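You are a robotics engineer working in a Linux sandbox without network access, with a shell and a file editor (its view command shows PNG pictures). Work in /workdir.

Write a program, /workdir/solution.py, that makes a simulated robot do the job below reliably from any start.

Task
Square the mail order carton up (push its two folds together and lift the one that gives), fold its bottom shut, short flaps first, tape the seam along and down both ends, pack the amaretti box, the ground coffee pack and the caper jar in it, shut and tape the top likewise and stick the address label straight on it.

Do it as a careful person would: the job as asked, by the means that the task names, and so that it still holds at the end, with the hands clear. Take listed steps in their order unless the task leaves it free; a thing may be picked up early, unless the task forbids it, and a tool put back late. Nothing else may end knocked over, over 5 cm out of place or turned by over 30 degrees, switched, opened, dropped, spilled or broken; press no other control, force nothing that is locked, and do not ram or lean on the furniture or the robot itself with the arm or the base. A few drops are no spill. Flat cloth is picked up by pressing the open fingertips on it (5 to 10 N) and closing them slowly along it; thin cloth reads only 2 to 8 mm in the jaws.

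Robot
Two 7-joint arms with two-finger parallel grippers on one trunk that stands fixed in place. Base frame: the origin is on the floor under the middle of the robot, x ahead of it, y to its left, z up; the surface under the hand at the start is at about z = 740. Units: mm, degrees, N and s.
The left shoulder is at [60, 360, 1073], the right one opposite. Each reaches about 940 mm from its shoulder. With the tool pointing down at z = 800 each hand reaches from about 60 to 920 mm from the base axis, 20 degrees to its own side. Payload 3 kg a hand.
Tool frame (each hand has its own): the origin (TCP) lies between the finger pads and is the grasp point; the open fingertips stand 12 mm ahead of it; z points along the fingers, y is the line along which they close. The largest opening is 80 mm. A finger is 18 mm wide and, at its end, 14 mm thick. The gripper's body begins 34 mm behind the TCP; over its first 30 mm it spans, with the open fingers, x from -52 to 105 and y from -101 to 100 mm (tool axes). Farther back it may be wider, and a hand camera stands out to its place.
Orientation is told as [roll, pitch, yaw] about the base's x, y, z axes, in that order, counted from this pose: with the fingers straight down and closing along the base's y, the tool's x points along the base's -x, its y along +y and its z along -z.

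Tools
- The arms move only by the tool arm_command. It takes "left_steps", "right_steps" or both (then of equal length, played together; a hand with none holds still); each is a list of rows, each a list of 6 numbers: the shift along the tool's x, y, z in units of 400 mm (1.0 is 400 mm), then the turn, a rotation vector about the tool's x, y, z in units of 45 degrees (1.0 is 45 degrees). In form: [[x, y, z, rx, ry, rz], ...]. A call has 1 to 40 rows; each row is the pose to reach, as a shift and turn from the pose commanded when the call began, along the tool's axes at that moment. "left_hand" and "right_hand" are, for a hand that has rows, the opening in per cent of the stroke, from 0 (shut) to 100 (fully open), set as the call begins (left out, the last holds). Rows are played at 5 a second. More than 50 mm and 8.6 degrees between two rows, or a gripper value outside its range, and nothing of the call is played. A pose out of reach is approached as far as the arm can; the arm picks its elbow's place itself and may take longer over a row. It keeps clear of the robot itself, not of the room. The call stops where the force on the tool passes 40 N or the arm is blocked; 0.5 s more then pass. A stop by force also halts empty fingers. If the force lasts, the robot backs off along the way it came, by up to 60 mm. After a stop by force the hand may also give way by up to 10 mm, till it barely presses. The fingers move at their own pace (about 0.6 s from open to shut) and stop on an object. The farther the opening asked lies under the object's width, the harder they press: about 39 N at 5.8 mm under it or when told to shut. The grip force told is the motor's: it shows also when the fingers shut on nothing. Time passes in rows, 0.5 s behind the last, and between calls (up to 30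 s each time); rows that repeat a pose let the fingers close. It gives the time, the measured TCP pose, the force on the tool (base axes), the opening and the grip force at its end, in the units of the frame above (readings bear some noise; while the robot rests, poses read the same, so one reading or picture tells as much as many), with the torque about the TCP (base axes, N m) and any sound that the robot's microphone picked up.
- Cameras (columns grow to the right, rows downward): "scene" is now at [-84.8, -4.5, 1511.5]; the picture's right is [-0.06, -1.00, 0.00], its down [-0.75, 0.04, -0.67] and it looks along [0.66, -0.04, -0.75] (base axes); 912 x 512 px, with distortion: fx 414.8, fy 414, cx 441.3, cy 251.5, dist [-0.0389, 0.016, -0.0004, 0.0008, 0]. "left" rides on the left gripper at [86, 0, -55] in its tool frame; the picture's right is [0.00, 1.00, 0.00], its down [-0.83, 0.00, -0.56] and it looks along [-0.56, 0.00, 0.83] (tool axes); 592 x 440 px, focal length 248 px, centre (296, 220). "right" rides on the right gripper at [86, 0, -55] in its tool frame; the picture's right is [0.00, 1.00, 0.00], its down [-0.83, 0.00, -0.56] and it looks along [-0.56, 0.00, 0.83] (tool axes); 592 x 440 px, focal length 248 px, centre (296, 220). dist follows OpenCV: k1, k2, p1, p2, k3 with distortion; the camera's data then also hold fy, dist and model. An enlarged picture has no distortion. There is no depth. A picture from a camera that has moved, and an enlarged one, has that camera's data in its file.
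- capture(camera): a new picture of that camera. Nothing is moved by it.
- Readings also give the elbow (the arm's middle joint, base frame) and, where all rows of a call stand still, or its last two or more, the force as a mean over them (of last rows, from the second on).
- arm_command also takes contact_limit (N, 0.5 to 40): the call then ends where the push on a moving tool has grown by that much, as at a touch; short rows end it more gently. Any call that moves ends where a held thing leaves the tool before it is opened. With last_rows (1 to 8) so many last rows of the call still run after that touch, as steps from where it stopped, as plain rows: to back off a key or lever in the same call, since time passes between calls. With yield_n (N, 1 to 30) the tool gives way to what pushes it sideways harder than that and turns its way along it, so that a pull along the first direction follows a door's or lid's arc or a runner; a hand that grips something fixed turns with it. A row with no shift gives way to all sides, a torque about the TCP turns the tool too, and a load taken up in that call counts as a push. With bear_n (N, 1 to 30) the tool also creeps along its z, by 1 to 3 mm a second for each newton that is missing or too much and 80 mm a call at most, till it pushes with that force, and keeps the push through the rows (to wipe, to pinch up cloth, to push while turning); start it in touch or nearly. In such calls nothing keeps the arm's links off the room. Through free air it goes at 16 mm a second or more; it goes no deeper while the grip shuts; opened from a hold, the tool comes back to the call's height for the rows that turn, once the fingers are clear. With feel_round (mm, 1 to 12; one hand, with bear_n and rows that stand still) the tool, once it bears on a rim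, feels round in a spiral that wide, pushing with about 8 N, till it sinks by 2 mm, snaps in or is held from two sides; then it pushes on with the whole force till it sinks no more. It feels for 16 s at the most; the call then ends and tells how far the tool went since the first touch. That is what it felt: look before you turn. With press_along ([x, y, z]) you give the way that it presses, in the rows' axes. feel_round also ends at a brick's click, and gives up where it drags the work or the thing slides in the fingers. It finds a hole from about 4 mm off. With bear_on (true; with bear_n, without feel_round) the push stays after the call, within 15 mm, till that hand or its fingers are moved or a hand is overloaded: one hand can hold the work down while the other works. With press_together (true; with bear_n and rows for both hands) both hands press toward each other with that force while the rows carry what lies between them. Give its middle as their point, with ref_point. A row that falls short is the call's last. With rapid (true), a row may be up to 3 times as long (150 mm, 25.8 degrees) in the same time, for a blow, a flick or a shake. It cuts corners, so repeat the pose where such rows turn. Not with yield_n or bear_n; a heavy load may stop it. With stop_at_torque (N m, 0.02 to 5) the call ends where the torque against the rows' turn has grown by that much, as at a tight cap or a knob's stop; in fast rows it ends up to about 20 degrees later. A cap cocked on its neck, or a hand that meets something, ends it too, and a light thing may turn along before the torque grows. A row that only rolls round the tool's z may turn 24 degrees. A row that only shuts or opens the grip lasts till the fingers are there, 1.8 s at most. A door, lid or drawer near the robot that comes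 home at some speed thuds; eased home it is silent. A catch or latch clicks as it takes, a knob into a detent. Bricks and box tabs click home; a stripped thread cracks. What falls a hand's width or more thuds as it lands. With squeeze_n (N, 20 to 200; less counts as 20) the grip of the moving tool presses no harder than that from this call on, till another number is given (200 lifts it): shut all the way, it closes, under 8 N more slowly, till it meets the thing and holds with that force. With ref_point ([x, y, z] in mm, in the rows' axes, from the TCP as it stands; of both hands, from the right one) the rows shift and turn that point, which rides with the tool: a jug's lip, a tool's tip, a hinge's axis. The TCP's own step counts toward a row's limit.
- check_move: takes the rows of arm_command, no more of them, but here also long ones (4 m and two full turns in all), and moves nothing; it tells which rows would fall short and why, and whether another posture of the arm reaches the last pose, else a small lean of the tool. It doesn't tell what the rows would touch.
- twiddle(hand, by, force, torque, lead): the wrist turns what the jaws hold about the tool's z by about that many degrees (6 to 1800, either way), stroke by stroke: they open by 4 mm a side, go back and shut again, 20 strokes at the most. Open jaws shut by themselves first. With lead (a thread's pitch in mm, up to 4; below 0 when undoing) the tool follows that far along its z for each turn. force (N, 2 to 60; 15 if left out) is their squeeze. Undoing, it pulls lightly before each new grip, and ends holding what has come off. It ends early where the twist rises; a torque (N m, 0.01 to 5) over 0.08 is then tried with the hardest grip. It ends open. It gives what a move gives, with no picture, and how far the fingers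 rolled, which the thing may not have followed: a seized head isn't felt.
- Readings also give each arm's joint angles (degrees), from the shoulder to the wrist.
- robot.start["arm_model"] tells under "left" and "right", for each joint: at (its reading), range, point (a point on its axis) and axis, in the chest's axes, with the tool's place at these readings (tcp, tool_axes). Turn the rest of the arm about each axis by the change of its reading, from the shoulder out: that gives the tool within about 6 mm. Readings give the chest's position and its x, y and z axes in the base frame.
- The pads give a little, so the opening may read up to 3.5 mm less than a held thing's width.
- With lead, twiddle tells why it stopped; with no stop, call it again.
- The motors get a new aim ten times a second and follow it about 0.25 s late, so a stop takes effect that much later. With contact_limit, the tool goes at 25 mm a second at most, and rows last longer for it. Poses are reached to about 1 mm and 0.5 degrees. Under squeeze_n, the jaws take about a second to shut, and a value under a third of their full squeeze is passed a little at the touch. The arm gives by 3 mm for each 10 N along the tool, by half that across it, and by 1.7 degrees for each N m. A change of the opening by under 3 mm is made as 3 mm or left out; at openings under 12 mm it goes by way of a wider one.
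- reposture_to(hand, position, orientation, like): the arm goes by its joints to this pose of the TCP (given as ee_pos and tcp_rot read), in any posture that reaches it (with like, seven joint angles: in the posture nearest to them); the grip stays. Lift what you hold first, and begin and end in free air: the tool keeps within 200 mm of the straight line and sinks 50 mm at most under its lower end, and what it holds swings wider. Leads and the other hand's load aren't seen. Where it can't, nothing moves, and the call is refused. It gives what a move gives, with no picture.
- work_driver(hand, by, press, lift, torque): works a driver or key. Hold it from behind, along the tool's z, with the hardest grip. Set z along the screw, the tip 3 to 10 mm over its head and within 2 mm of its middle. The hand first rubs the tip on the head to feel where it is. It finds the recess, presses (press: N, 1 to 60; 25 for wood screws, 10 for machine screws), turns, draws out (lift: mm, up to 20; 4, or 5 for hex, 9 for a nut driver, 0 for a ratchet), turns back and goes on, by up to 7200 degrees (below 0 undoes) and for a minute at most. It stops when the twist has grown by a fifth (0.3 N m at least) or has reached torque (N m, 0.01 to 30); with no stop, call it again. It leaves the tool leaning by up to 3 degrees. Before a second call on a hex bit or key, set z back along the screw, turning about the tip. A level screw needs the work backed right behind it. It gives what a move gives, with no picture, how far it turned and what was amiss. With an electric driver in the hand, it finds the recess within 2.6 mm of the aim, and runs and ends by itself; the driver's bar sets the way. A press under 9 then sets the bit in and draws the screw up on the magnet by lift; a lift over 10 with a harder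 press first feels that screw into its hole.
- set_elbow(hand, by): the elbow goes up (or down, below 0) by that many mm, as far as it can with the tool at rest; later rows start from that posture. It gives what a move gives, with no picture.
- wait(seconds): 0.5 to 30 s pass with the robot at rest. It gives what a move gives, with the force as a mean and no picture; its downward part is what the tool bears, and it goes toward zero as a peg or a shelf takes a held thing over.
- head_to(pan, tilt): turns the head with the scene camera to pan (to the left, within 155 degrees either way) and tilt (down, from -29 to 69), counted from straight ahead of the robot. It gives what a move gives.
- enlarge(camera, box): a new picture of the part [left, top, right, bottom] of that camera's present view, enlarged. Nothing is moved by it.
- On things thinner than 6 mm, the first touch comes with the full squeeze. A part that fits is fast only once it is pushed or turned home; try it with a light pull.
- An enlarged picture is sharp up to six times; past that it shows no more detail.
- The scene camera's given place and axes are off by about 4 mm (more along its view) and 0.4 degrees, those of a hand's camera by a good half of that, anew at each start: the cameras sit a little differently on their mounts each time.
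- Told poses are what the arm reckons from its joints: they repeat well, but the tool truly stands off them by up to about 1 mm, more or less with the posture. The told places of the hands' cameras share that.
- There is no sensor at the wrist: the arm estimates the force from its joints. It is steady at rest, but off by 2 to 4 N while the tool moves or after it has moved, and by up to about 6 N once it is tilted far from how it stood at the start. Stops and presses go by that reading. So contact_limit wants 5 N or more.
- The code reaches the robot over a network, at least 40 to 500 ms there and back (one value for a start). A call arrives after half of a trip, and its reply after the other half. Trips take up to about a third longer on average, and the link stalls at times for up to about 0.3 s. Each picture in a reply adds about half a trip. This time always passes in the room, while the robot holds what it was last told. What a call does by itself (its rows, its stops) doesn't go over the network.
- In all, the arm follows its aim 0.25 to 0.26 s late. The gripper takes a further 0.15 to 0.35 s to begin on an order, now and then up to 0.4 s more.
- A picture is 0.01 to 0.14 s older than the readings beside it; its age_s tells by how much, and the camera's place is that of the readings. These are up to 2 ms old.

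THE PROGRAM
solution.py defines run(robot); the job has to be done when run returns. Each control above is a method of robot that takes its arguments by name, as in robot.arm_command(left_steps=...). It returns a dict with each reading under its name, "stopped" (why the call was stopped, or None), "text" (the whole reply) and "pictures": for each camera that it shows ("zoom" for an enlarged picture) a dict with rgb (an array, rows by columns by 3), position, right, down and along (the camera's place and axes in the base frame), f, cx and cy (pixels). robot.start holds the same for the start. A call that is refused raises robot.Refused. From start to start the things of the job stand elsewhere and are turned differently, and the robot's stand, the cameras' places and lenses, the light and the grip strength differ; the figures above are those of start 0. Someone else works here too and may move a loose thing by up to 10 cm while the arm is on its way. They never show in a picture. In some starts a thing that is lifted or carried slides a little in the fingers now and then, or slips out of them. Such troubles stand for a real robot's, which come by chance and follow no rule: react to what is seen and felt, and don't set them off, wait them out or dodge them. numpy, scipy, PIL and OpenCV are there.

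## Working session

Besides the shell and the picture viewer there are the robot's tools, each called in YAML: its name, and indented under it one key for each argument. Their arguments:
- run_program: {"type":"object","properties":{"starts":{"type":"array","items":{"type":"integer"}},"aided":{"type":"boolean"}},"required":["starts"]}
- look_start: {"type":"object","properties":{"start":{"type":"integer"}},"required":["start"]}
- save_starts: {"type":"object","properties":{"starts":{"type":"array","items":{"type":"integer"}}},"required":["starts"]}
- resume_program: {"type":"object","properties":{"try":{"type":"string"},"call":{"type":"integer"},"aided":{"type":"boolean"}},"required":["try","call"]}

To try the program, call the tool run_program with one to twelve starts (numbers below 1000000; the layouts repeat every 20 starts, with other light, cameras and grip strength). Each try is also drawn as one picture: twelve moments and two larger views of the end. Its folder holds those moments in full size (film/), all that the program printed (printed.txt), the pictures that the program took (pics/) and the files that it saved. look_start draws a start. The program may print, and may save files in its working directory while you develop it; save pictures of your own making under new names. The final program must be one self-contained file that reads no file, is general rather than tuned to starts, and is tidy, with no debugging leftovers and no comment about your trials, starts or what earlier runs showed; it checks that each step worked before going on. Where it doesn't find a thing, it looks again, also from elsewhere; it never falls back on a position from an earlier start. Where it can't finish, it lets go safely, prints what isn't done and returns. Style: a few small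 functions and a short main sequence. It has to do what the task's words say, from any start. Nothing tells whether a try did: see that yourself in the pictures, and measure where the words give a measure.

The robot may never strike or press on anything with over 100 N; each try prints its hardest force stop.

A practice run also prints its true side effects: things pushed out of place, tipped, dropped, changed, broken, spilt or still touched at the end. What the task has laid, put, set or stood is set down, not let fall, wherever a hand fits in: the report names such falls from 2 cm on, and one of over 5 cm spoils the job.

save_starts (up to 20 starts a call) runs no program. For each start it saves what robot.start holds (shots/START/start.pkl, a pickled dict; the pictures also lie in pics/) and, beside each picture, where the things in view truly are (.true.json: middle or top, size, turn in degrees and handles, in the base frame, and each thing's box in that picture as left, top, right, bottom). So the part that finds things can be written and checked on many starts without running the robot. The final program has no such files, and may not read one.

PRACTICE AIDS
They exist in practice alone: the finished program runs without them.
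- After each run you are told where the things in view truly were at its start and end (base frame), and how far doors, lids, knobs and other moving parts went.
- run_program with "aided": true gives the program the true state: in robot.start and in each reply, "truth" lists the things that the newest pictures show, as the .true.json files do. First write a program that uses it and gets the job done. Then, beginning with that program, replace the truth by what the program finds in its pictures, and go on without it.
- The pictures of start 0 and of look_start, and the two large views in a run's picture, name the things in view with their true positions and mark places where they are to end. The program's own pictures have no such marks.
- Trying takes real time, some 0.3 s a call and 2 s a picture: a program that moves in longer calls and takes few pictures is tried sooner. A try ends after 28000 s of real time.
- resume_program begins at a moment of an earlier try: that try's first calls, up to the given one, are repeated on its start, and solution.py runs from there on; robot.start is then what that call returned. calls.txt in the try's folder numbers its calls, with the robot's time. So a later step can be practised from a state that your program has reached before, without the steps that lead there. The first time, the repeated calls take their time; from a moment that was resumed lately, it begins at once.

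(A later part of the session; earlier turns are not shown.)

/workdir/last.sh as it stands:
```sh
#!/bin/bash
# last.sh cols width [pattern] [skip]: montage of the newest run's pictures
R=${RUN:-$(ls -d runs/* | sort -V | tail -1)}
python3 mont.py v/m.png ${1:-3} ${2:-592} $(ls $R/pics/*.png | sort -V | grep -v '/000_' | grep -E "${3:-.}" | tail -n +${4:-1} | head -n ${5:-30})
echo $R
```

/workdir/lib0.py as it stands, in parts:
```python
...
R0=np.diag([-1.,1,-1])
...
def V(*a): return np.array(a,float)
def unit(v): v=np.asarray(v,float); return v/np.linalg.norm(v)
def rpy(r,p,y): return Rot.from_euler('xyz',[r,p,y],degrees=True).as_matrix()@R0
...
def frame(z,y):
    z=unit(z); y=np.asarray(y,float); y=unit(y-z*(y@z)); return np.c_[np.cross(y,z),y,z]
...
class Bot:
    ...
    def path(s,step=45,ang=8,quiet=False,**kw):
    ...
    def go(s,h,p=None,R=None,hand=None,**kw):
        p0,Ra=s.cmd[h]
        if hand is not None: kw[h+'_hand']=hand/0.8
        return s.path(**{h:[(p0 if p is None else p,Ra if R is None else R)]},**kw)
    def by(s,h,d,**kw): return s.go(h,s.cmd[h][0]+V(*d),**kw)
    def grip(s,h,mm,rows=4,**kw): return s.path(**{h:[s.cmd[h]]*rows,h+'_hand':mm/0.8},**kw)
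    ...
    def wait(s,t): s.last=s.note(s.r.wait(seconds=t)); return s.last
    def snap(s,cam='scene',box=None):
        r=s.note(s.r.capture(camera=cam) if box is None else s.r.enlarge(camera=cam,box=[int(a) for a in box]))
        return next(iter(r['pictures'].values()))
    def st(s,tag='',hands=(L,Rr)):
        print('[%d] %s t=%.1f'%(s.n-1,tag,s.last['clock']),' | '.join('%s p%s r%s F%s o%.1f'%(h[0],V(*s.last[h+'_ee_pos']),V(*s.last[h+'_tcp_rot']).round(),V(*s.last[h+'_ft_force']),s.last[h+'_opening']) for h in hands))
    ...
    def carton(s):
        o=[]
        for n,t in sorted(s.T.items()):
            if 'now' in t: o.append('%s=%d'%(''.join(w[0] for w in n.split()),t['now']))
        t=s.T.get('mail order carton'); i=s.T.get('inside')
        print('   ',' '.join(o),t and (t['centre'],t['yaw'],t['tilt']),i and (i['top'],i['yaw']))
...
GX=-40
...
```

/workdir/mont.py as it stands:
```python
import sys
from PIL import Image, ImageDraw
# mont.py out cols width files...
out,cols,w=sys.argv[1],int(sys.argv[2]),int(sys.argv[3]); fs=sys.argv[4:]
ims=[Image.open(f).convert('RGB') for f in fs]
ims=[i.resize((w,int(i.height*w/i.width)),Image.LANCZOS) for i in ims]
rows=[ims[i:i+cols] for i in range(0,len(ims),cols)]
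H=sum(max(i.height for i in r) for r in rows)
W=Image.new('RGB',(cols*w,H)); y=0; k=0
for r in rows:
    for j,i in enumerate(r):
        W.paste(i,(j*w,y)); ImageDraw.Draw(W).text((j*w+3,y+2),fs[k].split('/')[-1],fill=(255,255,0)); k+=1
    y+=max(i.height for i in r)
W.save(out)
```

resume_program:
  try: "018_start9"
  call: 120
  aided: true

```text
start 9: the program ran to its end; ended at 175 s after 9 calls; force stops 0; side effects: parcel left bottom is still touched; parcel back bottom is still touched; parcel right bottom is still touched; parcel front bottom is still touched; picture: runs/021_start9/film.png
truly, at the start (base frame, mm): mail order carton middle [560.0, -135.0, 742.0], turned -90.0 degrees; amaretti box middle [468.0, 77.0, 765.0], turned 88.0 degrees; mail order carton inside top [510.0, -135.0, 818.0], turned -90.0 degrees; ground coffee pack middle [444.0, 243.0, 762.0], turned -133.0 degrees; caper jar middle [576.0, 191.0, 770.0], turned 104.0 degrees; address label middle [665.0, 150.0, 815.0], turned -90.0 degrees; label feeder middle [691.0, 150.0, 777.0], turned -90.0 degrees; mail order carton back bottom flap middle [466.0, -285.0, 751.0], turned to 0.0 degrees (shut 90.0, open 0.0); mail order carton back wall middle [560.0, -285.0, 751.0], turned to 178.0 degrees (shut 90.0, open 0.0); mail order carton front bottom flap middle [466.0, -135.0, 742.0], turned to 0.0 degrees (shut 90.0, open 0.0); mail order carton left bottom flap middle [470.0, -100.0, 748.0], turned to 0.0 degrees (shut 90.0, open 0.0); mail order carton left wall middle [560.0, -100.0, 748.0], turned to 2.0 degrees (shut 90.0, open 0.0); mail order carton back top flap middle [654.0, -285.0, 751.0], turned to 0.0 degrees (shut 90.0, open 0.0);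 mail order carton front top flap middle [654.0, -135.0, 742.0], turned to 0.0 degrees (shut 90.0, open 0.0); mail order carton left top flap middle [650.0, -100.0, 748.0], turned to 0.0 degrees (shut 90.0, open 0.0)
truly, at the end (base frame, mm): mail order carton middle [627.0, -228.0, 869.0], turned 0.0 degrees; amaretti box middle [467.0, 81.0, 765.0], turned 89.0 degrees; mail order carton inside top [627.0, -159.0, 929.0], turned 0.0 degrees; ground coffee pack middle [444.0, 243.0, 762.0], turned -133.0 degrees; caper jar middle [576.0, 191.0, 770.0], turned 104.0 degrees; address label middle [665.0, 150.0, 815.0], turned -90.0 degrees; mail order carton back bottom flap middle [633.0, -92.0, 984.0], turned to 4.3 degrees (shut 90.0, open 0.0); mail order carton left bottom flap middle [555.0, -160.0, 921.0], turned to 106.3 degrees (shut 90.0, open 0.0); mail order carton back wall middle [633.0, -76.0, 891.0], turned to 92.7 degrees (shut 90.0, open 0.0); mail order carton front bottom flap middle [627.0, -240.0, 963.0], turned to 2.1 degrees (shut 90.0, open 0.0); mail order carton right bottom flap middle [705.0, -157.0, 922.0], turned to 104.5 degrees (shut 90.0, open 0.0); mail order carton left wall middle [518.0, -152.0, 880.0], turned to 87.3 degrees (shut 90.0, open 0.0); mail order carton right wall middle [742.0, -152.0, 880.0], turned to 87.3 degrees (shut 90.0, open 0.0); mail order carton front top flap middle [627.0, -212.0, 777.0], turned to 4.3 degrees (shut 90.0, open 0.0); mail order carton back top flap middle [633.0, -63.0, 798.0], turned to 0.8 degrees (shut 90.0, open 0.0); mail order carton left top flap middle [517.0, -139.0, 791.0], turned to -1.3 degrees (shut 90.0, open 0.0)
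truly, parts that move: mail order carton back bottom flap turns from 90 (shut) to 0 (open) degrees: 0 at the start, -0.3 to 7.4 on the way, 4.3 at the end; mail order carton back wall turns from 90 (shut) to 0 (open) degrees: 178 at the start, 92.6 to 178 on the way, 92.7 at the end; mail order carton front bottom flap turns from 90 (shut) to 0 (open) degrees: 0 at the start, -0.6 to 2.1 on the way, 2.1 at the end; mail order carton left bottom flap turns from 90 (shut) to 0 (open) degrees: 0 at the start, 0 to 106.3 on the way, 106.3 at the end; mail order carton left wall turns from 90 (shut) to 0 (open) degrees: 2 at the start, 2 to 87.4 on the way, 87.3 at the end; mail order carton back top flap turns from 90 (shut) to 0 (open) degrees: 0 at the start, 0 to 0.8 on the way, 0.8 at the end; mail order carton front top flap turns from 90 (shut) to 0 (open) degrees: 0 at the start, 0 to 4.3 on the way, 4.3 at the end; mail order carton left top flap turns from 90 (shut) to 0 (open) degrees: 0 at the start, -1.3 to 0 on the way, -1.3 at the end
[2]  t=168.7 l p[ 626.6  -20.  1000.6] r[  0. -40. -90.] F[0.3 0.8 0.4] o79.8 | r p[ 625.9 -169.4  959.4] r[ 0.  0. 90.] F[-0.3  0.4  1.2] o75.9
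    bbf=0 btf=0 bw=92 fbf=0 ftf=0 lbf=85 ltf=-1 lw=87 rbf=76 rtf=1 rw=87 ([626.0, -204.0, 871.0], 0.0, 90) ([626.0, -127.0, 921.0], 0.0)
   q [ -1.  24.  33. 108.  39.  38. -91.] [ 14.  16.   5. 115.  -2.  50. -70.]
[4] held t=170.6 l p[ 626.5  -19.9 1000.7] r[  0. -40. -90.] F[ 0.3  0.8 -0.1] o79.8 | r p[ 626.2 -169.6  928.1] r[ 0.  0. 90.] F[-0.7 -0.2  2.9] o75.9
    bbf=0 btf=0 bw=92 fbf=0 ftf=1 lbf=99 ltf=-1 lw=87 rbf=98 rtf=1 rw=87 ([627.0, -204.0, 871.0], 0.0, 90) ([626.0, -128.0, 921.0], 0.0)
[6] 20 t=173.1 l p[626.1 -54.4 988.2] r[  0. -40. -90.] F[-0.2  4.6  1.7] o79.8 | r p[ 626.2 -170.6  928.6] r[ 0.  0. 90.] F[-0.5 -3.   4. ] o75.9
    bbf=7 btf=0 bw=92 fbf=0 ftf=1 lbf=101 ltf=-1 lw=87 rbf=100 rtf=1 rw=87 ([627.0, -212.0, 871.0], 0.0, 87) ([626.0, -138.0, 925.0], 0.0)
[8] 50 t=175.1 l p[626.8 -70.8 964.4] r[  0. -40. -90.] F[-0.9  5.8  2.8] o79.8 | r p[ 626.3 -171.4  928.6] r[ 0.  0. 90.] F[-1.3 -4.5  4.6] o75.6
    bbf=4 btf=0 bw=92 fbf=2 ftf=4 lbf=106 ltf=-1 lw=87 rbf=104 rtf=1 rw=87 ([627.0, -228.0, 869.0], 0.0, 82) ([627.0, -159.0, 929.0], 0.0)
```

```bash
cd /workdir && ./last.sh 4 450 . 2; head -10 runs/021*/printed.txt | cut -c1-200
```

```text
runs/021_start9
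[2]  t=168.7 l p[ 626.6  -20.  1000.6] r[  0. -40. -90.] F[0.3 0.8 0.4] o79.8 | r p[ 625.9 -169.4  959.4] r[ 0.  0. 90.] F[-0.3  0.4  1.2] o75.9
    bbf=0 btf=0 bw=92 fbf=0 ftf=0 lbf=85 ltf=-1 lw=87 rbf=76 rtf=1 rw=87 ([626.0, -204.0, 871.0], 0.0, 90) ([626.0, -127.0, 921.0], 0.0)
   q [ -1.  24.  33. 108.  39.  38. -91.] [ 14.  16.   5. 115.  -2.  50. -70.]
[4] held t=170.6 l p[ 626.5  -19.9 1000.7] r[  0. -40. -90.] F[ 0.3  0.8 -0.1] o79.8 | r p[ 626.2 -169.6  928.1] r[ 0.  0. 90.] F[-0.7 -0.2  2.9] o75.9
    bbf=0 btf=0 bw=92 fbf=0 ftf=1 lbf=99 ltf=-1 lw=87 rbf=98 rtf=1 rw=87 ([627.0, -204.0, 871.0], 0.0, 90) ([626.0, -128.0, 921.0], 0.0)
[6] 20 t=173.1 l p[626.1 -54.4 988.2] r[  0. -40. -90.] F[-0.2  4.6  1.7] o79.8 | r p[ 626.2 -170.6  928.6] r[ 0.  0. 90.] F[-0.5 -3.   4. ] o75.9
    bbf=7 btf=0 bw=92 fbf=0 ftf=1 lbf=101 ltf=-1 lw=87 rbf=100 rtf=1 rw=87 ([627.0, -212.0, 871.0], 0.0, 87) ([626.0, -138.0, 925.0], 0.0)
[8] 50 t=175.1 l p[626.8 -70.8 964.4] r[  0. -40. -90.] F[-0.9  5.8  2.8] o79.8 | r p[ 626.3 -171.4  928.6] r[ 0.  0. 90.] F[-1.3 -4.5  4.6] o75.6
    bbf=4 btf=0 bw=92 fbf=2 ftf=4 lbf=106 ltf=-1 lw=87 rbf=104 rtf=1 rw=87 ([627.0, -228.0, 869.0], 0.0, 82) ([627.0, -159.0, 929.0], 0.0)
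```

View /workdir/v/m.png

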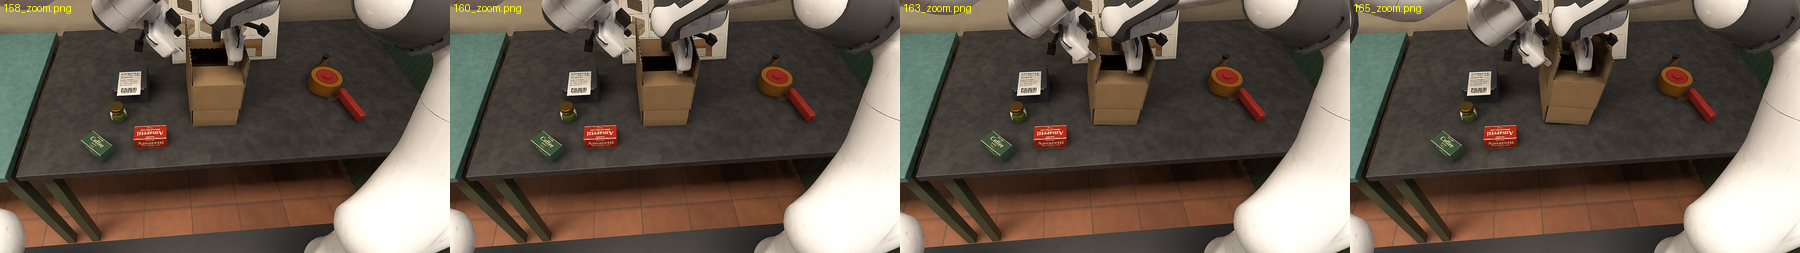

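```bash
cd /workdir
sed -n 92,96p runs/017_start9/calls.txt; cat lib0.py - > solution.py <<'E'
def yawR(a): return rpy(0,0,a)
def run(robot):
    b=Bot(robot)
    def look(tag=''): b.st(tag); b.snap('scene',(300,100,660,400)); b.carton()
    c=V(576.5,-158,0); el=unit(V(35,220,0))
    def P(l,z,sg,be=6):
        o=sg*el; zt=-np.cos(np.radians(be))*Z-np.sin(np.radians(be))*o; R=frame(zt,el)
        return c+o*l+Z*z-12*zt+54*sg*R[:,1],R
    def mv(*pts,**kw): return b.path(left=[P(l,z,1) for l,z in pts],right=[P(l,z,-1) for l,z in pts],**kw)
    mv((90,970),(70,955),(68,920),(72,895),(80,886),step=6); look('down')
    for l in (84,88,92):
        mv((l,886),step=2); b.wait(.5); look('out %d'%l)
        if abs(b.last['left_ft_force'][1])>18: break
    mv((70,890),(66,905),(66,960),step=5); mv((79,1050),(250,1100),step=30); look('end')
    b.go(Rr,(450,-560,1100),R0)
    t=b.T['back bottom flap']; p=V(*t['centre'])+40*el; p[2]=985
    b.go(L,p+60*Z,yawR(-99),hand=30); b.go(L,p,step=10); b.grip(L,0,6); b.by(L,(0,0,20),step=5)
    b.go(L,(590,-53,1005),R0,step=10,ang=5); b.go(L,(590,-53,987),step=4); b.grip(L,30); b.by(L,(0,0,60),step=15); look()
    c=V(*b.T['inside']['top']); c[2]=927.5
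    def P(s,z,sg,be=40,l=0):
        o=sg*Y; zt=-np.cos(np.radians(be))*Z-np.sin(np.radians(be))*o; R=frame(zt,sg*X)
        return c+o*s+Z*z+l*X-12*zt,R
    def arc(ph,be=40):
        r=max(45,56-.25*ph)
        ph=np.radians(ph); n=2+9*abs(np.cos(np.radians(be)+ph)); return (76.5-r*np.sin(ph)+n*np.cos(ph),r*np.cos(ph)+n*np.sin(ph))
    mv((140,120),(100,58),step=25)
    for a in (20,40,60,88):
        mv(*[arc(k) for k in range(a-20,a+1,5)],step=6); look(str(a))
        if b.last['stopped']: return
    mv(*[arc(a) for a in range(80,29,-10)],(130,110),step=12); look('free')
    g={'centre':(634,-566,769),'yaw':10}; R=rpy(0,0,g['yaw']); gx=-R[:,0]; gy=R[:,1]
    p=V(*g['centre'])+GX*gx-16*gy
    b.go(Rr,p+250*Z,R,hand=52); b.go(Rr,p+30*Z); b.go(Rr,p,step=10); b.grip(Rr,0,5); b.by(Rr,(0,0,60),step=10); b.by(Rr,(0,0,200))
    c=V(*b.T['inside']['top']); c[2]=0; print(c)
    b.go(L,c+(-50,0,1020),R0,hand=56); b.go(L,c+(-50,0,960),step=6); look('hold')
    b.go(L,c+(-50,0,941),step=2); b.wait(1); look('hold')
E
```

```text
92 123.0 s arm_command
93 123.1 s enlarge
94 125.6 s arm_command
95 125.7 s enlarge
96 128.0 s arm_command
```

resume_program:
  try: "017_start9"
  call: 92
  aided: true

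```text
start 9: the program ran to its end; ended at 201 s after 47 calls; force stops 0; side effects: parcel back bottom is still touched; parcel front bottom is still touched; parcel gun is still touched; picture: runs/022_start9/film.png
truly, at the start (base frame, mm): mail order carton middle [560.0, -135.0, 742.0], turned -90.0 degrees; amaretti box middle [468.0, 77.0, 765.0], turned 88.0 degrees; mail order carton inside top [510.0, -135.0, 818.0], turned -90.0 degrees; ground coffee pack middle [444.0, 243.0, 762.0], turned -133.0 degrees; caper jar middle [576.0, 191.0, 770.0], turned 104.0 degrees; address label middle [665.0, 150.0, 815.0], turned -90.0 degrees; label feeder middle [691.0, 150.0, 777.0], turned -90.0 degrees; mail order carton back bottom flap middle [466.0, -285.0, 751.0], turned to 0.0 degrees (shut 90.0, open 0.0); mail order carton back wall middle [560.0, -285.0, 751.0], turned to 178.0 degrees (shut 90.0, open 0.0); mail order carton front bottom flap middle [466.0, -135.0, 742.0], turned to 0.0 degrees (shut 90.0, open 0.0); mail order carton left bottom flap middle [470.0, -100.0, 748.0], turned to 0.0 degrees (shut 90.0, open 0.0); mail order carton left wall middle [560.0, -100.0, 748.0], turned to 2.0 degrees (shut 90.0, open 0.0); mail order carton back top flap middle [654.0, -285.0, 751.0], turned to 0.0 degrees (shut 90.0, open 0.0); mail order carton front top flap middle [654.0, -135.0, 742.0], turned to 0.0 degrees (shut 90.0, open 0.0); mail order carton left top flap middle [650.0, -100.0, 748.0], turned to 0.0 degrees (shut 90.0, open 0.0)
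truly, at the end (base frame, mm): mail order carton middle [625.0, -185.0, 871.0], turned 0.0 degrees; amaretti box middle [467.0, 81.0, 765.0], turned 89.0 degrees; mail order carton inside top [625.0, -108.0, 921.0], turned 0.0 degrees; ground coffee pack middle [444.0, 243.0, 762.0], turned -133.0 degrees; caper jar middle [576.0, 191.0, 770.0], turned 104.0 degrees; address label middle [665.0, 150.0, 815.0], turned -90.0 degrees; mail order carton left bottom flap middle [553.0, -110.0, 915.0], turned to 102.3 degrees (shut 90.0, open 0.0); mail order carton front bottom flap middle [625.0, -148.0, 937.0], turned to 75.1 degrees (shut 90.0, open 0.0); red tape gun middle [633.0, -565.0, 1030.0], turned 10.0 degrees; mail order carton back bottom flap middle [631.0, -70.0, 931.0], turned to 84.2 degrees (shut 90.0, open 0.0); mail order carton left wall middle [516.0, -108.0, 871.0], turned to 87.5 degrees (shut 90.0, open 0.0); mail order carton back wall middle [631.0, -32.0, 871.0], turned to 92.5 degrees (shut 90.0, open 0.0); mail order carton left top flap middle [515.0, -108.0, 782.0], turned to -1.3 degrees (shut 90.0, open 0.0); mail order carton right wall middle [740.0, -109.0, 871.0], turned to 87.5 degrees (shut 90.0, open 0.0); mail order carton front top flap middle [625.0, -185.0, 778.0], turned to 0.5 degrees (shut 90.0, open 0.0); mail order carton back top flap middle [631.0, -32.0, 778.0], turned to 1.2 degrees (shut 90.0, open 0.0)
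truly, parts that move: mail order carton back bottom flap turns from 90 (shut) to 0 (open) degrees: 0 at the start, -2.1 to 84.2 on the way, 84.2 at the end; mail order carton back wall turns from 90 (shut) to 0 (open) degrees: 178 at the start, 90.1 to 178 on the way, 92.5 at the end; mail order carton front bottom flap turns from 90 (shut) to 0 (open) degrees: 0 at the start, -0.6 to 81.5 on the way, 75.1 at the end; mail order carton left bottom flap turns from 90 (shut) to 0 (open) degrees: 0 at the start, 0 to 172 on the way, 102.3 at the end; mail order carton left wall turns from 90 (shut) to 0 (open) degrees: 2 at the start, 2 to 89.9 on the way, 87.5 at the end; mail order carton back top flap turns from 90 (shut) to 0 (open) degrees: 0 at the start, 0 to 1.2 on the way, 1.2 at the end; mail order carton front top flap turns from 90 (shut) to 0 (open) degrees: 0 at the start, -0.4 to 0.6 on the way, 0.5 at the end; mail order carton left top flap turns from 90 (shut) to 0 (open) degrees: 0 at the start, -1.3 to 0 on the way, -1.3 at the end
 -459.  1106.4] r[ 6. -0. -9.] F[ 0.7  0.3 -1.5] o79.8
    bbf=-1 bw=90 fbf=0 ftf=0 lbf=102 ltf=-1 lw=89 rbf=98 rtf=1 rw=89 ([500.0, -147.0, 871.0], -99.0, 90) None
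[23]  t=162.9 l p[ 590.   -52.8 1046.9] r[ 0. -0.  0.] F[-0.5  1.3  0.3] o30.3 | r p[ 450.  -559.8 1100.3] r[-0.  0.  0.] F[-0.9  2.7 -0.3] o79.8
    bbf=0 btf=0 bw=92 fbf=0 ftf=0 lbf=102 ltf=-1 lw=87 rbf=98 rtf=1 rw=87 ([625.0, -204.0, 871.0], 0.0, 90) ([625.0, -127.0, 921.0], 0.0)
[26] 20 t=169.3 l p[626.5 -51.1 987. ] r[  0. -40. -90.] F[-0.8  7.9  3.1] o30.3 | r p[ 625.  -202.2  988. ] r[  0. -40.  90.] F[-1.  -5.3  1.5] o79.8
    bbf=17 btf=0 bw=92 fbf=17 ftf=0 lbf=102 ltf=-1 lw=87 rbf=98 rtf=1 rw=87 ([625.0, -204.0, 871.0], 0.0, 90) ([625.0, -127.0, 921.0], 0.0)
[28] 40 t=171.1 l p[627.2 -68.7 977.9] r[  0. -40. -90.] F[2.1 7.2 7.3] o30.3 | r p[ 625.2 -185.7  978.6] r[ -0. -40.  90.] F[-1.7 -2.1  6.9] o79.8
    bbf=36 btf=0 bw=92 fbf=36 ftf=0 lbf=102 ltf=-1 lw=87 rbf=98 rtf=1 rw=87 ([625.0, -204.0, 871.0], 0.0, 90) ([625.0, -127.0, 921.0], 0.0)
[30] 60 t=172.9 l p[627.  -79.  967.3] r[  0. -40. -90.] F[ 1.2  4.4 10. ] o30.3 | r p[ 625.  -174.5  967.7] r[ -0. -40.  90.] F[-1.9  0.6  9. ] o79.8
    bbf=51 btf=0 bw=92 fbf=51 ftf=0 lbf=102 ltf=-1 lw=87 rbf=98 rtf=1 rw=87 ([625.0, -204.0, 871.0], 0.0, 90) ([625.0, -127.0, 921.0], 0.0)
[32] 88 t=174.7 l p[626.9 -87.7 949.5] r[  0. -40. -90.] F[0.5 1.7 8.7] o30.3 | r p[ 624.8 -165.8  949.4] r[ -0. -40.  90.] F[1.  0.9 4.7] o79.8
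    bbf=81 btf=0 bw=92 fbf=81 ftf=0 lbf=102 ltf=-1 lw=87 rbf=98 rtf=1 rw=87 ([625.0, -204.0, 871.0], 0.0, 90) ([625.0, -127.0, 921.0], 0.0)
[34] free t=178.5 l p[ 625.3   10.7 1045.7] r[  0. -40. -90.] F[ 0.2  1.6 -0.3] o30.3 | r p[ 624.6 -264.8 1046.4] r[  0. -40.  90.] F[-2.8  1.9  0.6] o79.8
    bbf=40 btf=0 bw=92 fbf=40 ftf=0 lbf=102 ltf=-1 lw=87 rbf=98 rtf=1 rw=87 ([625.0, -204.0, 871.0], 0.0, 90) ([625.0, -127.0, 921.0], 0.0)
[ 625. -127.    0.]
[43] hold t=196.0 l p[ 575.8 -128.   963.2] r[-0. -0.  0.] F[-1.2 -0.9  8.1] o56.4 | r p[ 596.9 -588.8 1029.8] r[ 0. -0. 10.] F[-1.   0.4 -5.1] o21.9
    bbf=72 btf=0 bw=92 fbf=51 ftf=0 lbf=102 ltf=-1 lw=87 rbf=98 rtf=1 rw=87 ([625.0, -184.0, 871.0], 0.0, 90) ([625.0, -107.0, 921.0], 0.0)
[46] hold t=200.4 l p[ 576.3 -128.3  948. ] r[-0. -1.  0.] F[-1.4  0.5 14. ] o55.8 | r p[ 596.8 -588.7 1029.9] r[ 0. -0. 10.] F[-0.9  0.5 -5.2] o21.9
    bbf=84 btf=0 bw=92 fbf=75 ftf=0 lbf=102 ltf=-1 lw=87 rbf=98 rtf=1 rw=87 ([625.0, -185.0, 871.0], 0.0, 90) ([625.0, -108.0, 921.0], 0.0)
```

```bash
cd /workdir && ./last.sh 5 360 . 2; head -12 runs/022*/printed.txt | cut -c1-200
```

```text
runs/022_start9
[1] down t=129.0 l p[598.5 -26.2 894.3] r[-7. -0. -9.] F[-1.  -1.8  4.2] o80.1 | r p[ 555.8 -289.5  894.4] r[ 6. -0. -9.] F[0.6 1.9 3.7] o80.1
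    bbf=-1 bw=90 fbf=0 ftf=0 lbf=159 ltf=-1 lw=89 rbf=149 rtf=1 rw=89 ([501.0, -150.0, 871.0], -99.0, 90) None
[4] out 84 t=131.4 l p[598.4 -22.6 892.6] r[-6. -0. -9.] F[-0.7 -3.3  3.1] o80.1 | r p[ 554.5 -292.5  892.8] r[ 6. -0. -9.] F[2.4 3.5 0.6] o80.1
    bbf=-1 bw=90 fbf=0 ftf=0 lbf=164 ltf=-1 lw=89 rbf=154 rtf=1 rw=89 ([500.0, -149.0, 871.0], -99.0, 90) None
[7] out 88 t=133.7 l p[598.6 -18.9 891.4] r[-6. -0. -9.] F[-0.5 -4.5  0.2] o80.1 | r p[ 554.4 -296.9  892.3] r[ 6. -0. -9.] F[ 1.4  4.  -1. ] o80.1
    bbf=-1 bw=90 fbf=0 ftf=0 lbf=172 ltf=-1 lw=89 rbf=159 rtf=1 rw=89 ([500.0, -151.0, 872.0], -99.0, 90) None
[10] out 92 t=136.0 l p[599.2 -15.4 891.6] r[-6. -0. -9.] F[-1.9 -3.3  0.6] o80.1 | r p[ 553.5 -300.7  892.7] r[ 6. -0. -9.] F[ 1.3  3.4 -1.5] o80.1
    bbf=-1 bw=90 fbf=0 ftf=0 lbf=172 ltf=-1 lw=89 rbf=169 rtf=1 rw=89 ([500.0, -147.0, 873.0], -99.0, 90) None
[13] end t=143.4 l p[ 624.   143.9 1105.5] r[-6. -0. -9.] F[-1.1  0.5  0.5] o80.1 | r p[ 528.3 -459.  1106.4] r[ 6. -0. -9.] F[ 0.7  0.3 -1.5] o79.8
    bbf=-1 bw=90 fbf=0 ftf=0 lbf=102 ltf=-1 lw=89 rbf=98 rtf=1 rw=89 ([500.0, -147.0, 871.0], -99.0, 90) None
[23]  t=162.9 l p[ 590.   -52.8 1046.9] r[ 0. -0.  0.] F[-0.5  1.3  0.3] o30.3 | r p[ 450.  -559.8 1100.3] r[-0.  0.  0.] F[-0.9  2.7 -0.3] o79.8
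    bbf=0 btf=0 bw=92 fbf=0 ftf=0 lbf=102 ltf=-1 lw=87 rbf=98 rtf=1 rw=87 ([625.0, -204.0, 871.0], 0.0, 90) ([625.0, -127.0, 921.0], 0.0)
```

View /workdir/v/m.png

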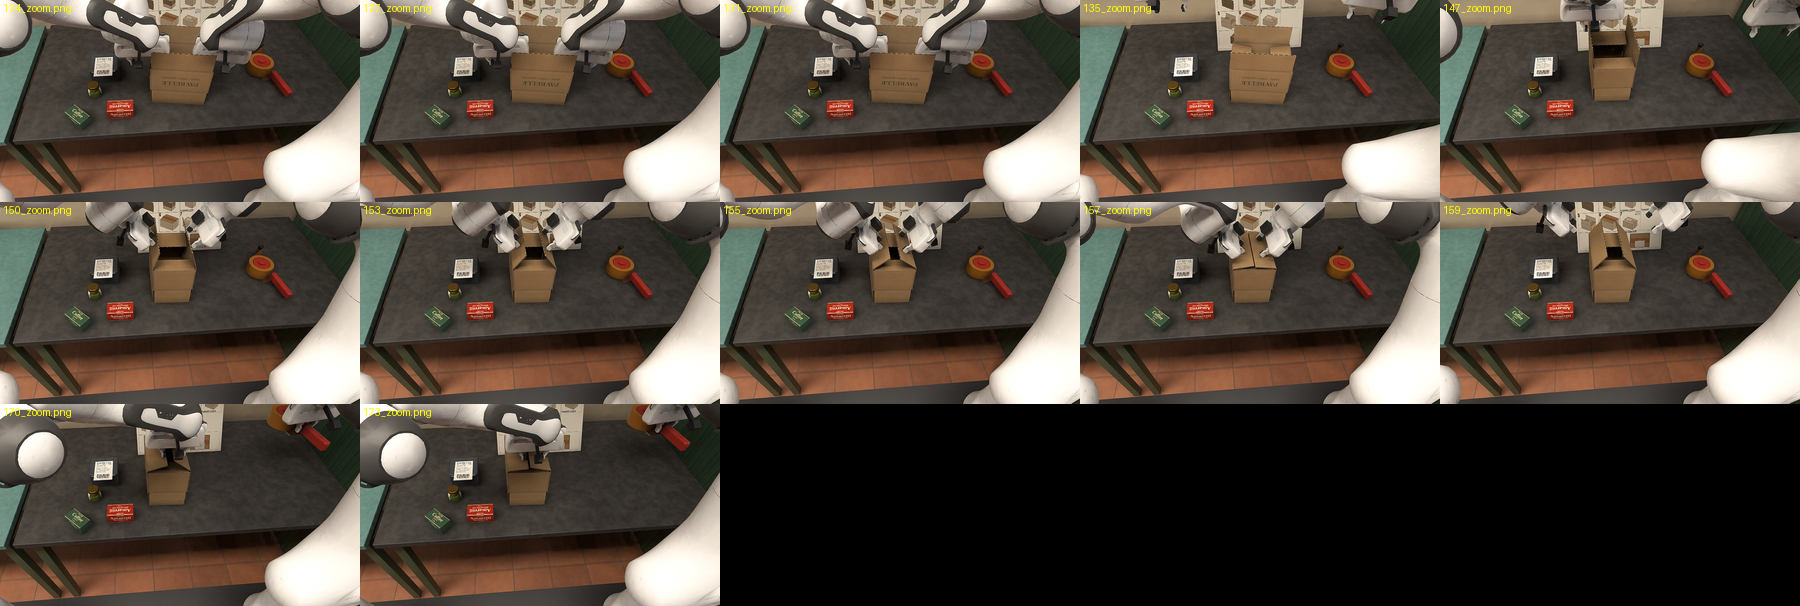

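```bash
cd /workdir && ls && cat lib0.py && ls runs
```

```text
geo.py
kin.py
last.sh
lib0.py
mont.py
pics
runs
shots
solution.py
start0
t1.py
tab.py
v
import numpy as np, cv2, time, json
from scipy.spatial.transform import Rotation as Rot
np.set_printoptions(precision=1,suppress=True,linewidth=200)
R0=np.diag([-1.,1,-1])
X,Y,Z=np.eye(3)
L,Rr='left','right'
def V(*a): return np.array(a,float)
def unit(v): v=np.asarray(v,float); return v/np.linalg.norm(v)
def rpy(r,p,y): return Rot.from_euler('xyz',[r,p,y],degrees=True).as_matrix()@R0
def rot(axis,deg): return Rot.from_rotvec(unit(axis)*np.radians(deg)).as_matrix()
def frame(z,y):
    z=unit(z); y=np.asarray(y,float); y=unit(y-z*(y@z)); return np.c_[np.cross(y,z),y,z]
def angle(A,B): return np.degrees(Rot.from_matrix(A@B.T).magnitude())
def lerp(a,b,t):
    return a[0]+(b[0]-a[0])*t, Rot.from_rotvec(Rot.from_matrix(b[1]@a[1].T).as_rotvec()*t).as_matrix()@a[1]
class Bot:
    def __init__(s,robot):
        s.r=robot; s.last=robot.start; s.cmd={}; s.T={}; s.n=0
        for h in (L,Rr): s.cmd[h]=s.pose(h)
        s.note(robot.start)
    def note(s,r):
        s.n+=1
        for t in r.get('truth') or []: s.T[t['name'].replace('mail order carton ','')]=t
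        return r
    def pose(s,h): return V(*s.last[h+'_ee_pos']), rpy(*s.last[h+'_tcp_rot'])
    def rows(s,h,poses):
        p0,Ra=s.cmd[h]
        return [list(map(float,np.r_[Ra.T@(p-p0)/400,Rot.from_matrix(Ra.T@R).as_rotvec(degrees=True)/45])) for p,R in poses]
    def path(s,step=45,ang=8,quiet=False,**kw):
        W={h:[s.cmd[h]]+[(V(*p),R) for p,R in kw.pop(h)] for h in (L,Rr) if h in kw}
        P={h:[] for h in W}
        for i in range(1,len(next(iter(W.values())))):
            n=int(max(max(1,np.ceil(np.linalg.norm(w[i][0]-w[i-1][0])/step-1e-6),np.ceil(angle(w[i][1],w[i-1][1])/ang-1e-6)) for w in W.values()))
            for h,w in W.items(): P[h]+=[lerp(w[i-1],w[i],k/n) for k in range(1,n+1)]
        for i in range(0,len(next(iter(P.values()))),40):
            s.last=s.note(s.r.arm_command(**{h+'_steps':s.rows(h,P[h][i:i+40]) for h in P},**kw))
            for h in P:
                s.cmd[h]=P[h][i:i+40][-1]; m=s.pose(h)
                if s.last['stopped'] or np.linalg.norm(m[0]-s.cmd[h][0])>12 or angle(m[1],s.cmd[h][1])>6 or 'bear_n' in kw:
                    if 'bear_n' not in kw and 'contact_limit' not in kw: print('  resync',h,s.cmd[h][0],m[0],round(angle(m[1],s.cmd[h][1]),1))
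                    s.cmd[h]=m
            extra=s.last['text'].split('clock:')[0].strip()
            if s.last['stopped'] or extra: print('  [%d]'%(s.n-1),extra[:400] or s.last['stopped'])
            if s.last['stopped']: break
        return s.last
    def go(s,h,p=None,R=None,hand=None,**kw):
        p0,Ra=s.cmd[h]
        if hand is not None: kw[h+'_hand']=hand/0.8
        return s.path(**{h:[(p0 if p is None else p,Ra if R is None else R)]},**kw)
    def by(s,h,d,**kw): return s.go(h,s.cmd[h][0]+V(*d),**kw)
    def grip(s,h,mm,rows=4,**kw): return s.path(**{h:[s.cmd[h]]*rows,h+'_hand':mm/0.8},**kw)
    def repost(s,h,p,R,like=None):
        o=Rot.from_matrix(R@R0.T).as_euler('xyz',degrees=True)
        kw={} if like is None else {'like':[float(a) for a in like]}
        s.last=s.note(s.r.reposture_to(hand=h,position=[float(a) for a in p],orientation=[float(a) for a in o],**kw)); s.cmd[h]=s.pose(h); return s.last
    def wait(s,t): s.last=s.note(s.r.wait(seconds=t)); return s.last
    def snap(s,cam='scene',box=None):
        r=s.note(s.r.capture(camera=cam) if box is None else s.r.enlarge(camera=cam,box=[int(a) for a in box]))
        return next(iter(r['pictures'].values()))
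    def st(s,tag='',hands=(L,Rr)):
        print('[%d] %s t=%.1f'%(s.n-1,tag,s.last['clock']),' | '.join('%s p%s r%s F%s o%.1f'%(h[0],V(*s.last[h+'_ee_pos']),V(*s.last[h+'_tcp_rot']).round(),V(*s.last[h+'_ft_force']),s.last[h+'_opening']) for h in hands))
    def joints(s): print('   q',V(*s.last['left_joint angles']).round(),V(*s.last['right_joint angles']).round())
    def carton(s):
        o=[]
        for n,t in sorted(s.T.items()):
            if 'now' in t: o.append('%s=%d'%(''.join(w[0] for w in n.split()),t['now']))
        t=s.T.get('mail order carton'); i=s.T.get('inside')
        print('   ',' '.join(o),t and (t['centre'],t['yaw'],t['tilt']),i and (i['top'],i['yaw']))
def proj(c,P):
    d=np.asarray(P,float)-c['position']; z=d@c['along']
    return np.stack([c['cx']+c['f']*(d@c['right'])/z,c['cy']+c['f']*(d@c['down'])/z],-1)
def lookat(cam,target,up=(0,0,1)):
    al=unit(V(*target)-V(*cam)); dn=V(*up); dn=unit(dn-al*(dn@al)); rt=np.cross(dn,al)
    C=np.c_[rt,dn,al]; Ct=np.c_[[0,1,0],[-.827,0,-.562],[-.562,0,.827]]
    R=Rot.from_matrix(C@Ct.T).as_matrix()
    return V(*cam)-R@V(86,0,-55),R
GX=-40
def gunpose(roller,tilt,t=-X):
    gx=-(np.cos(np.radians(tilt))*Z+np.sin(np.radians(tilt))*t); gz=np.cross(Z,t)
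    gy=np.cross(gz,gx)
    if gz@Y>0: gz=-gz; gy=-gy
    return V(*roller)-(141-GX)*gx+34*gy,frame(-gz,gy)
002_start0
003_start0
004_start0
005_start9
006_start9
007_start9
008_start0
009_start0
010_start9
011_start9
012_start9
013_start0
013_start1
013_start2
013_start3
013_start4
013_start5
013_start6
013_start7
013_start8
013_start9
014_start9
015_start9
016_start9
017_start9
018_start9
019_start9
020_start9
021_start9
022_start9
```

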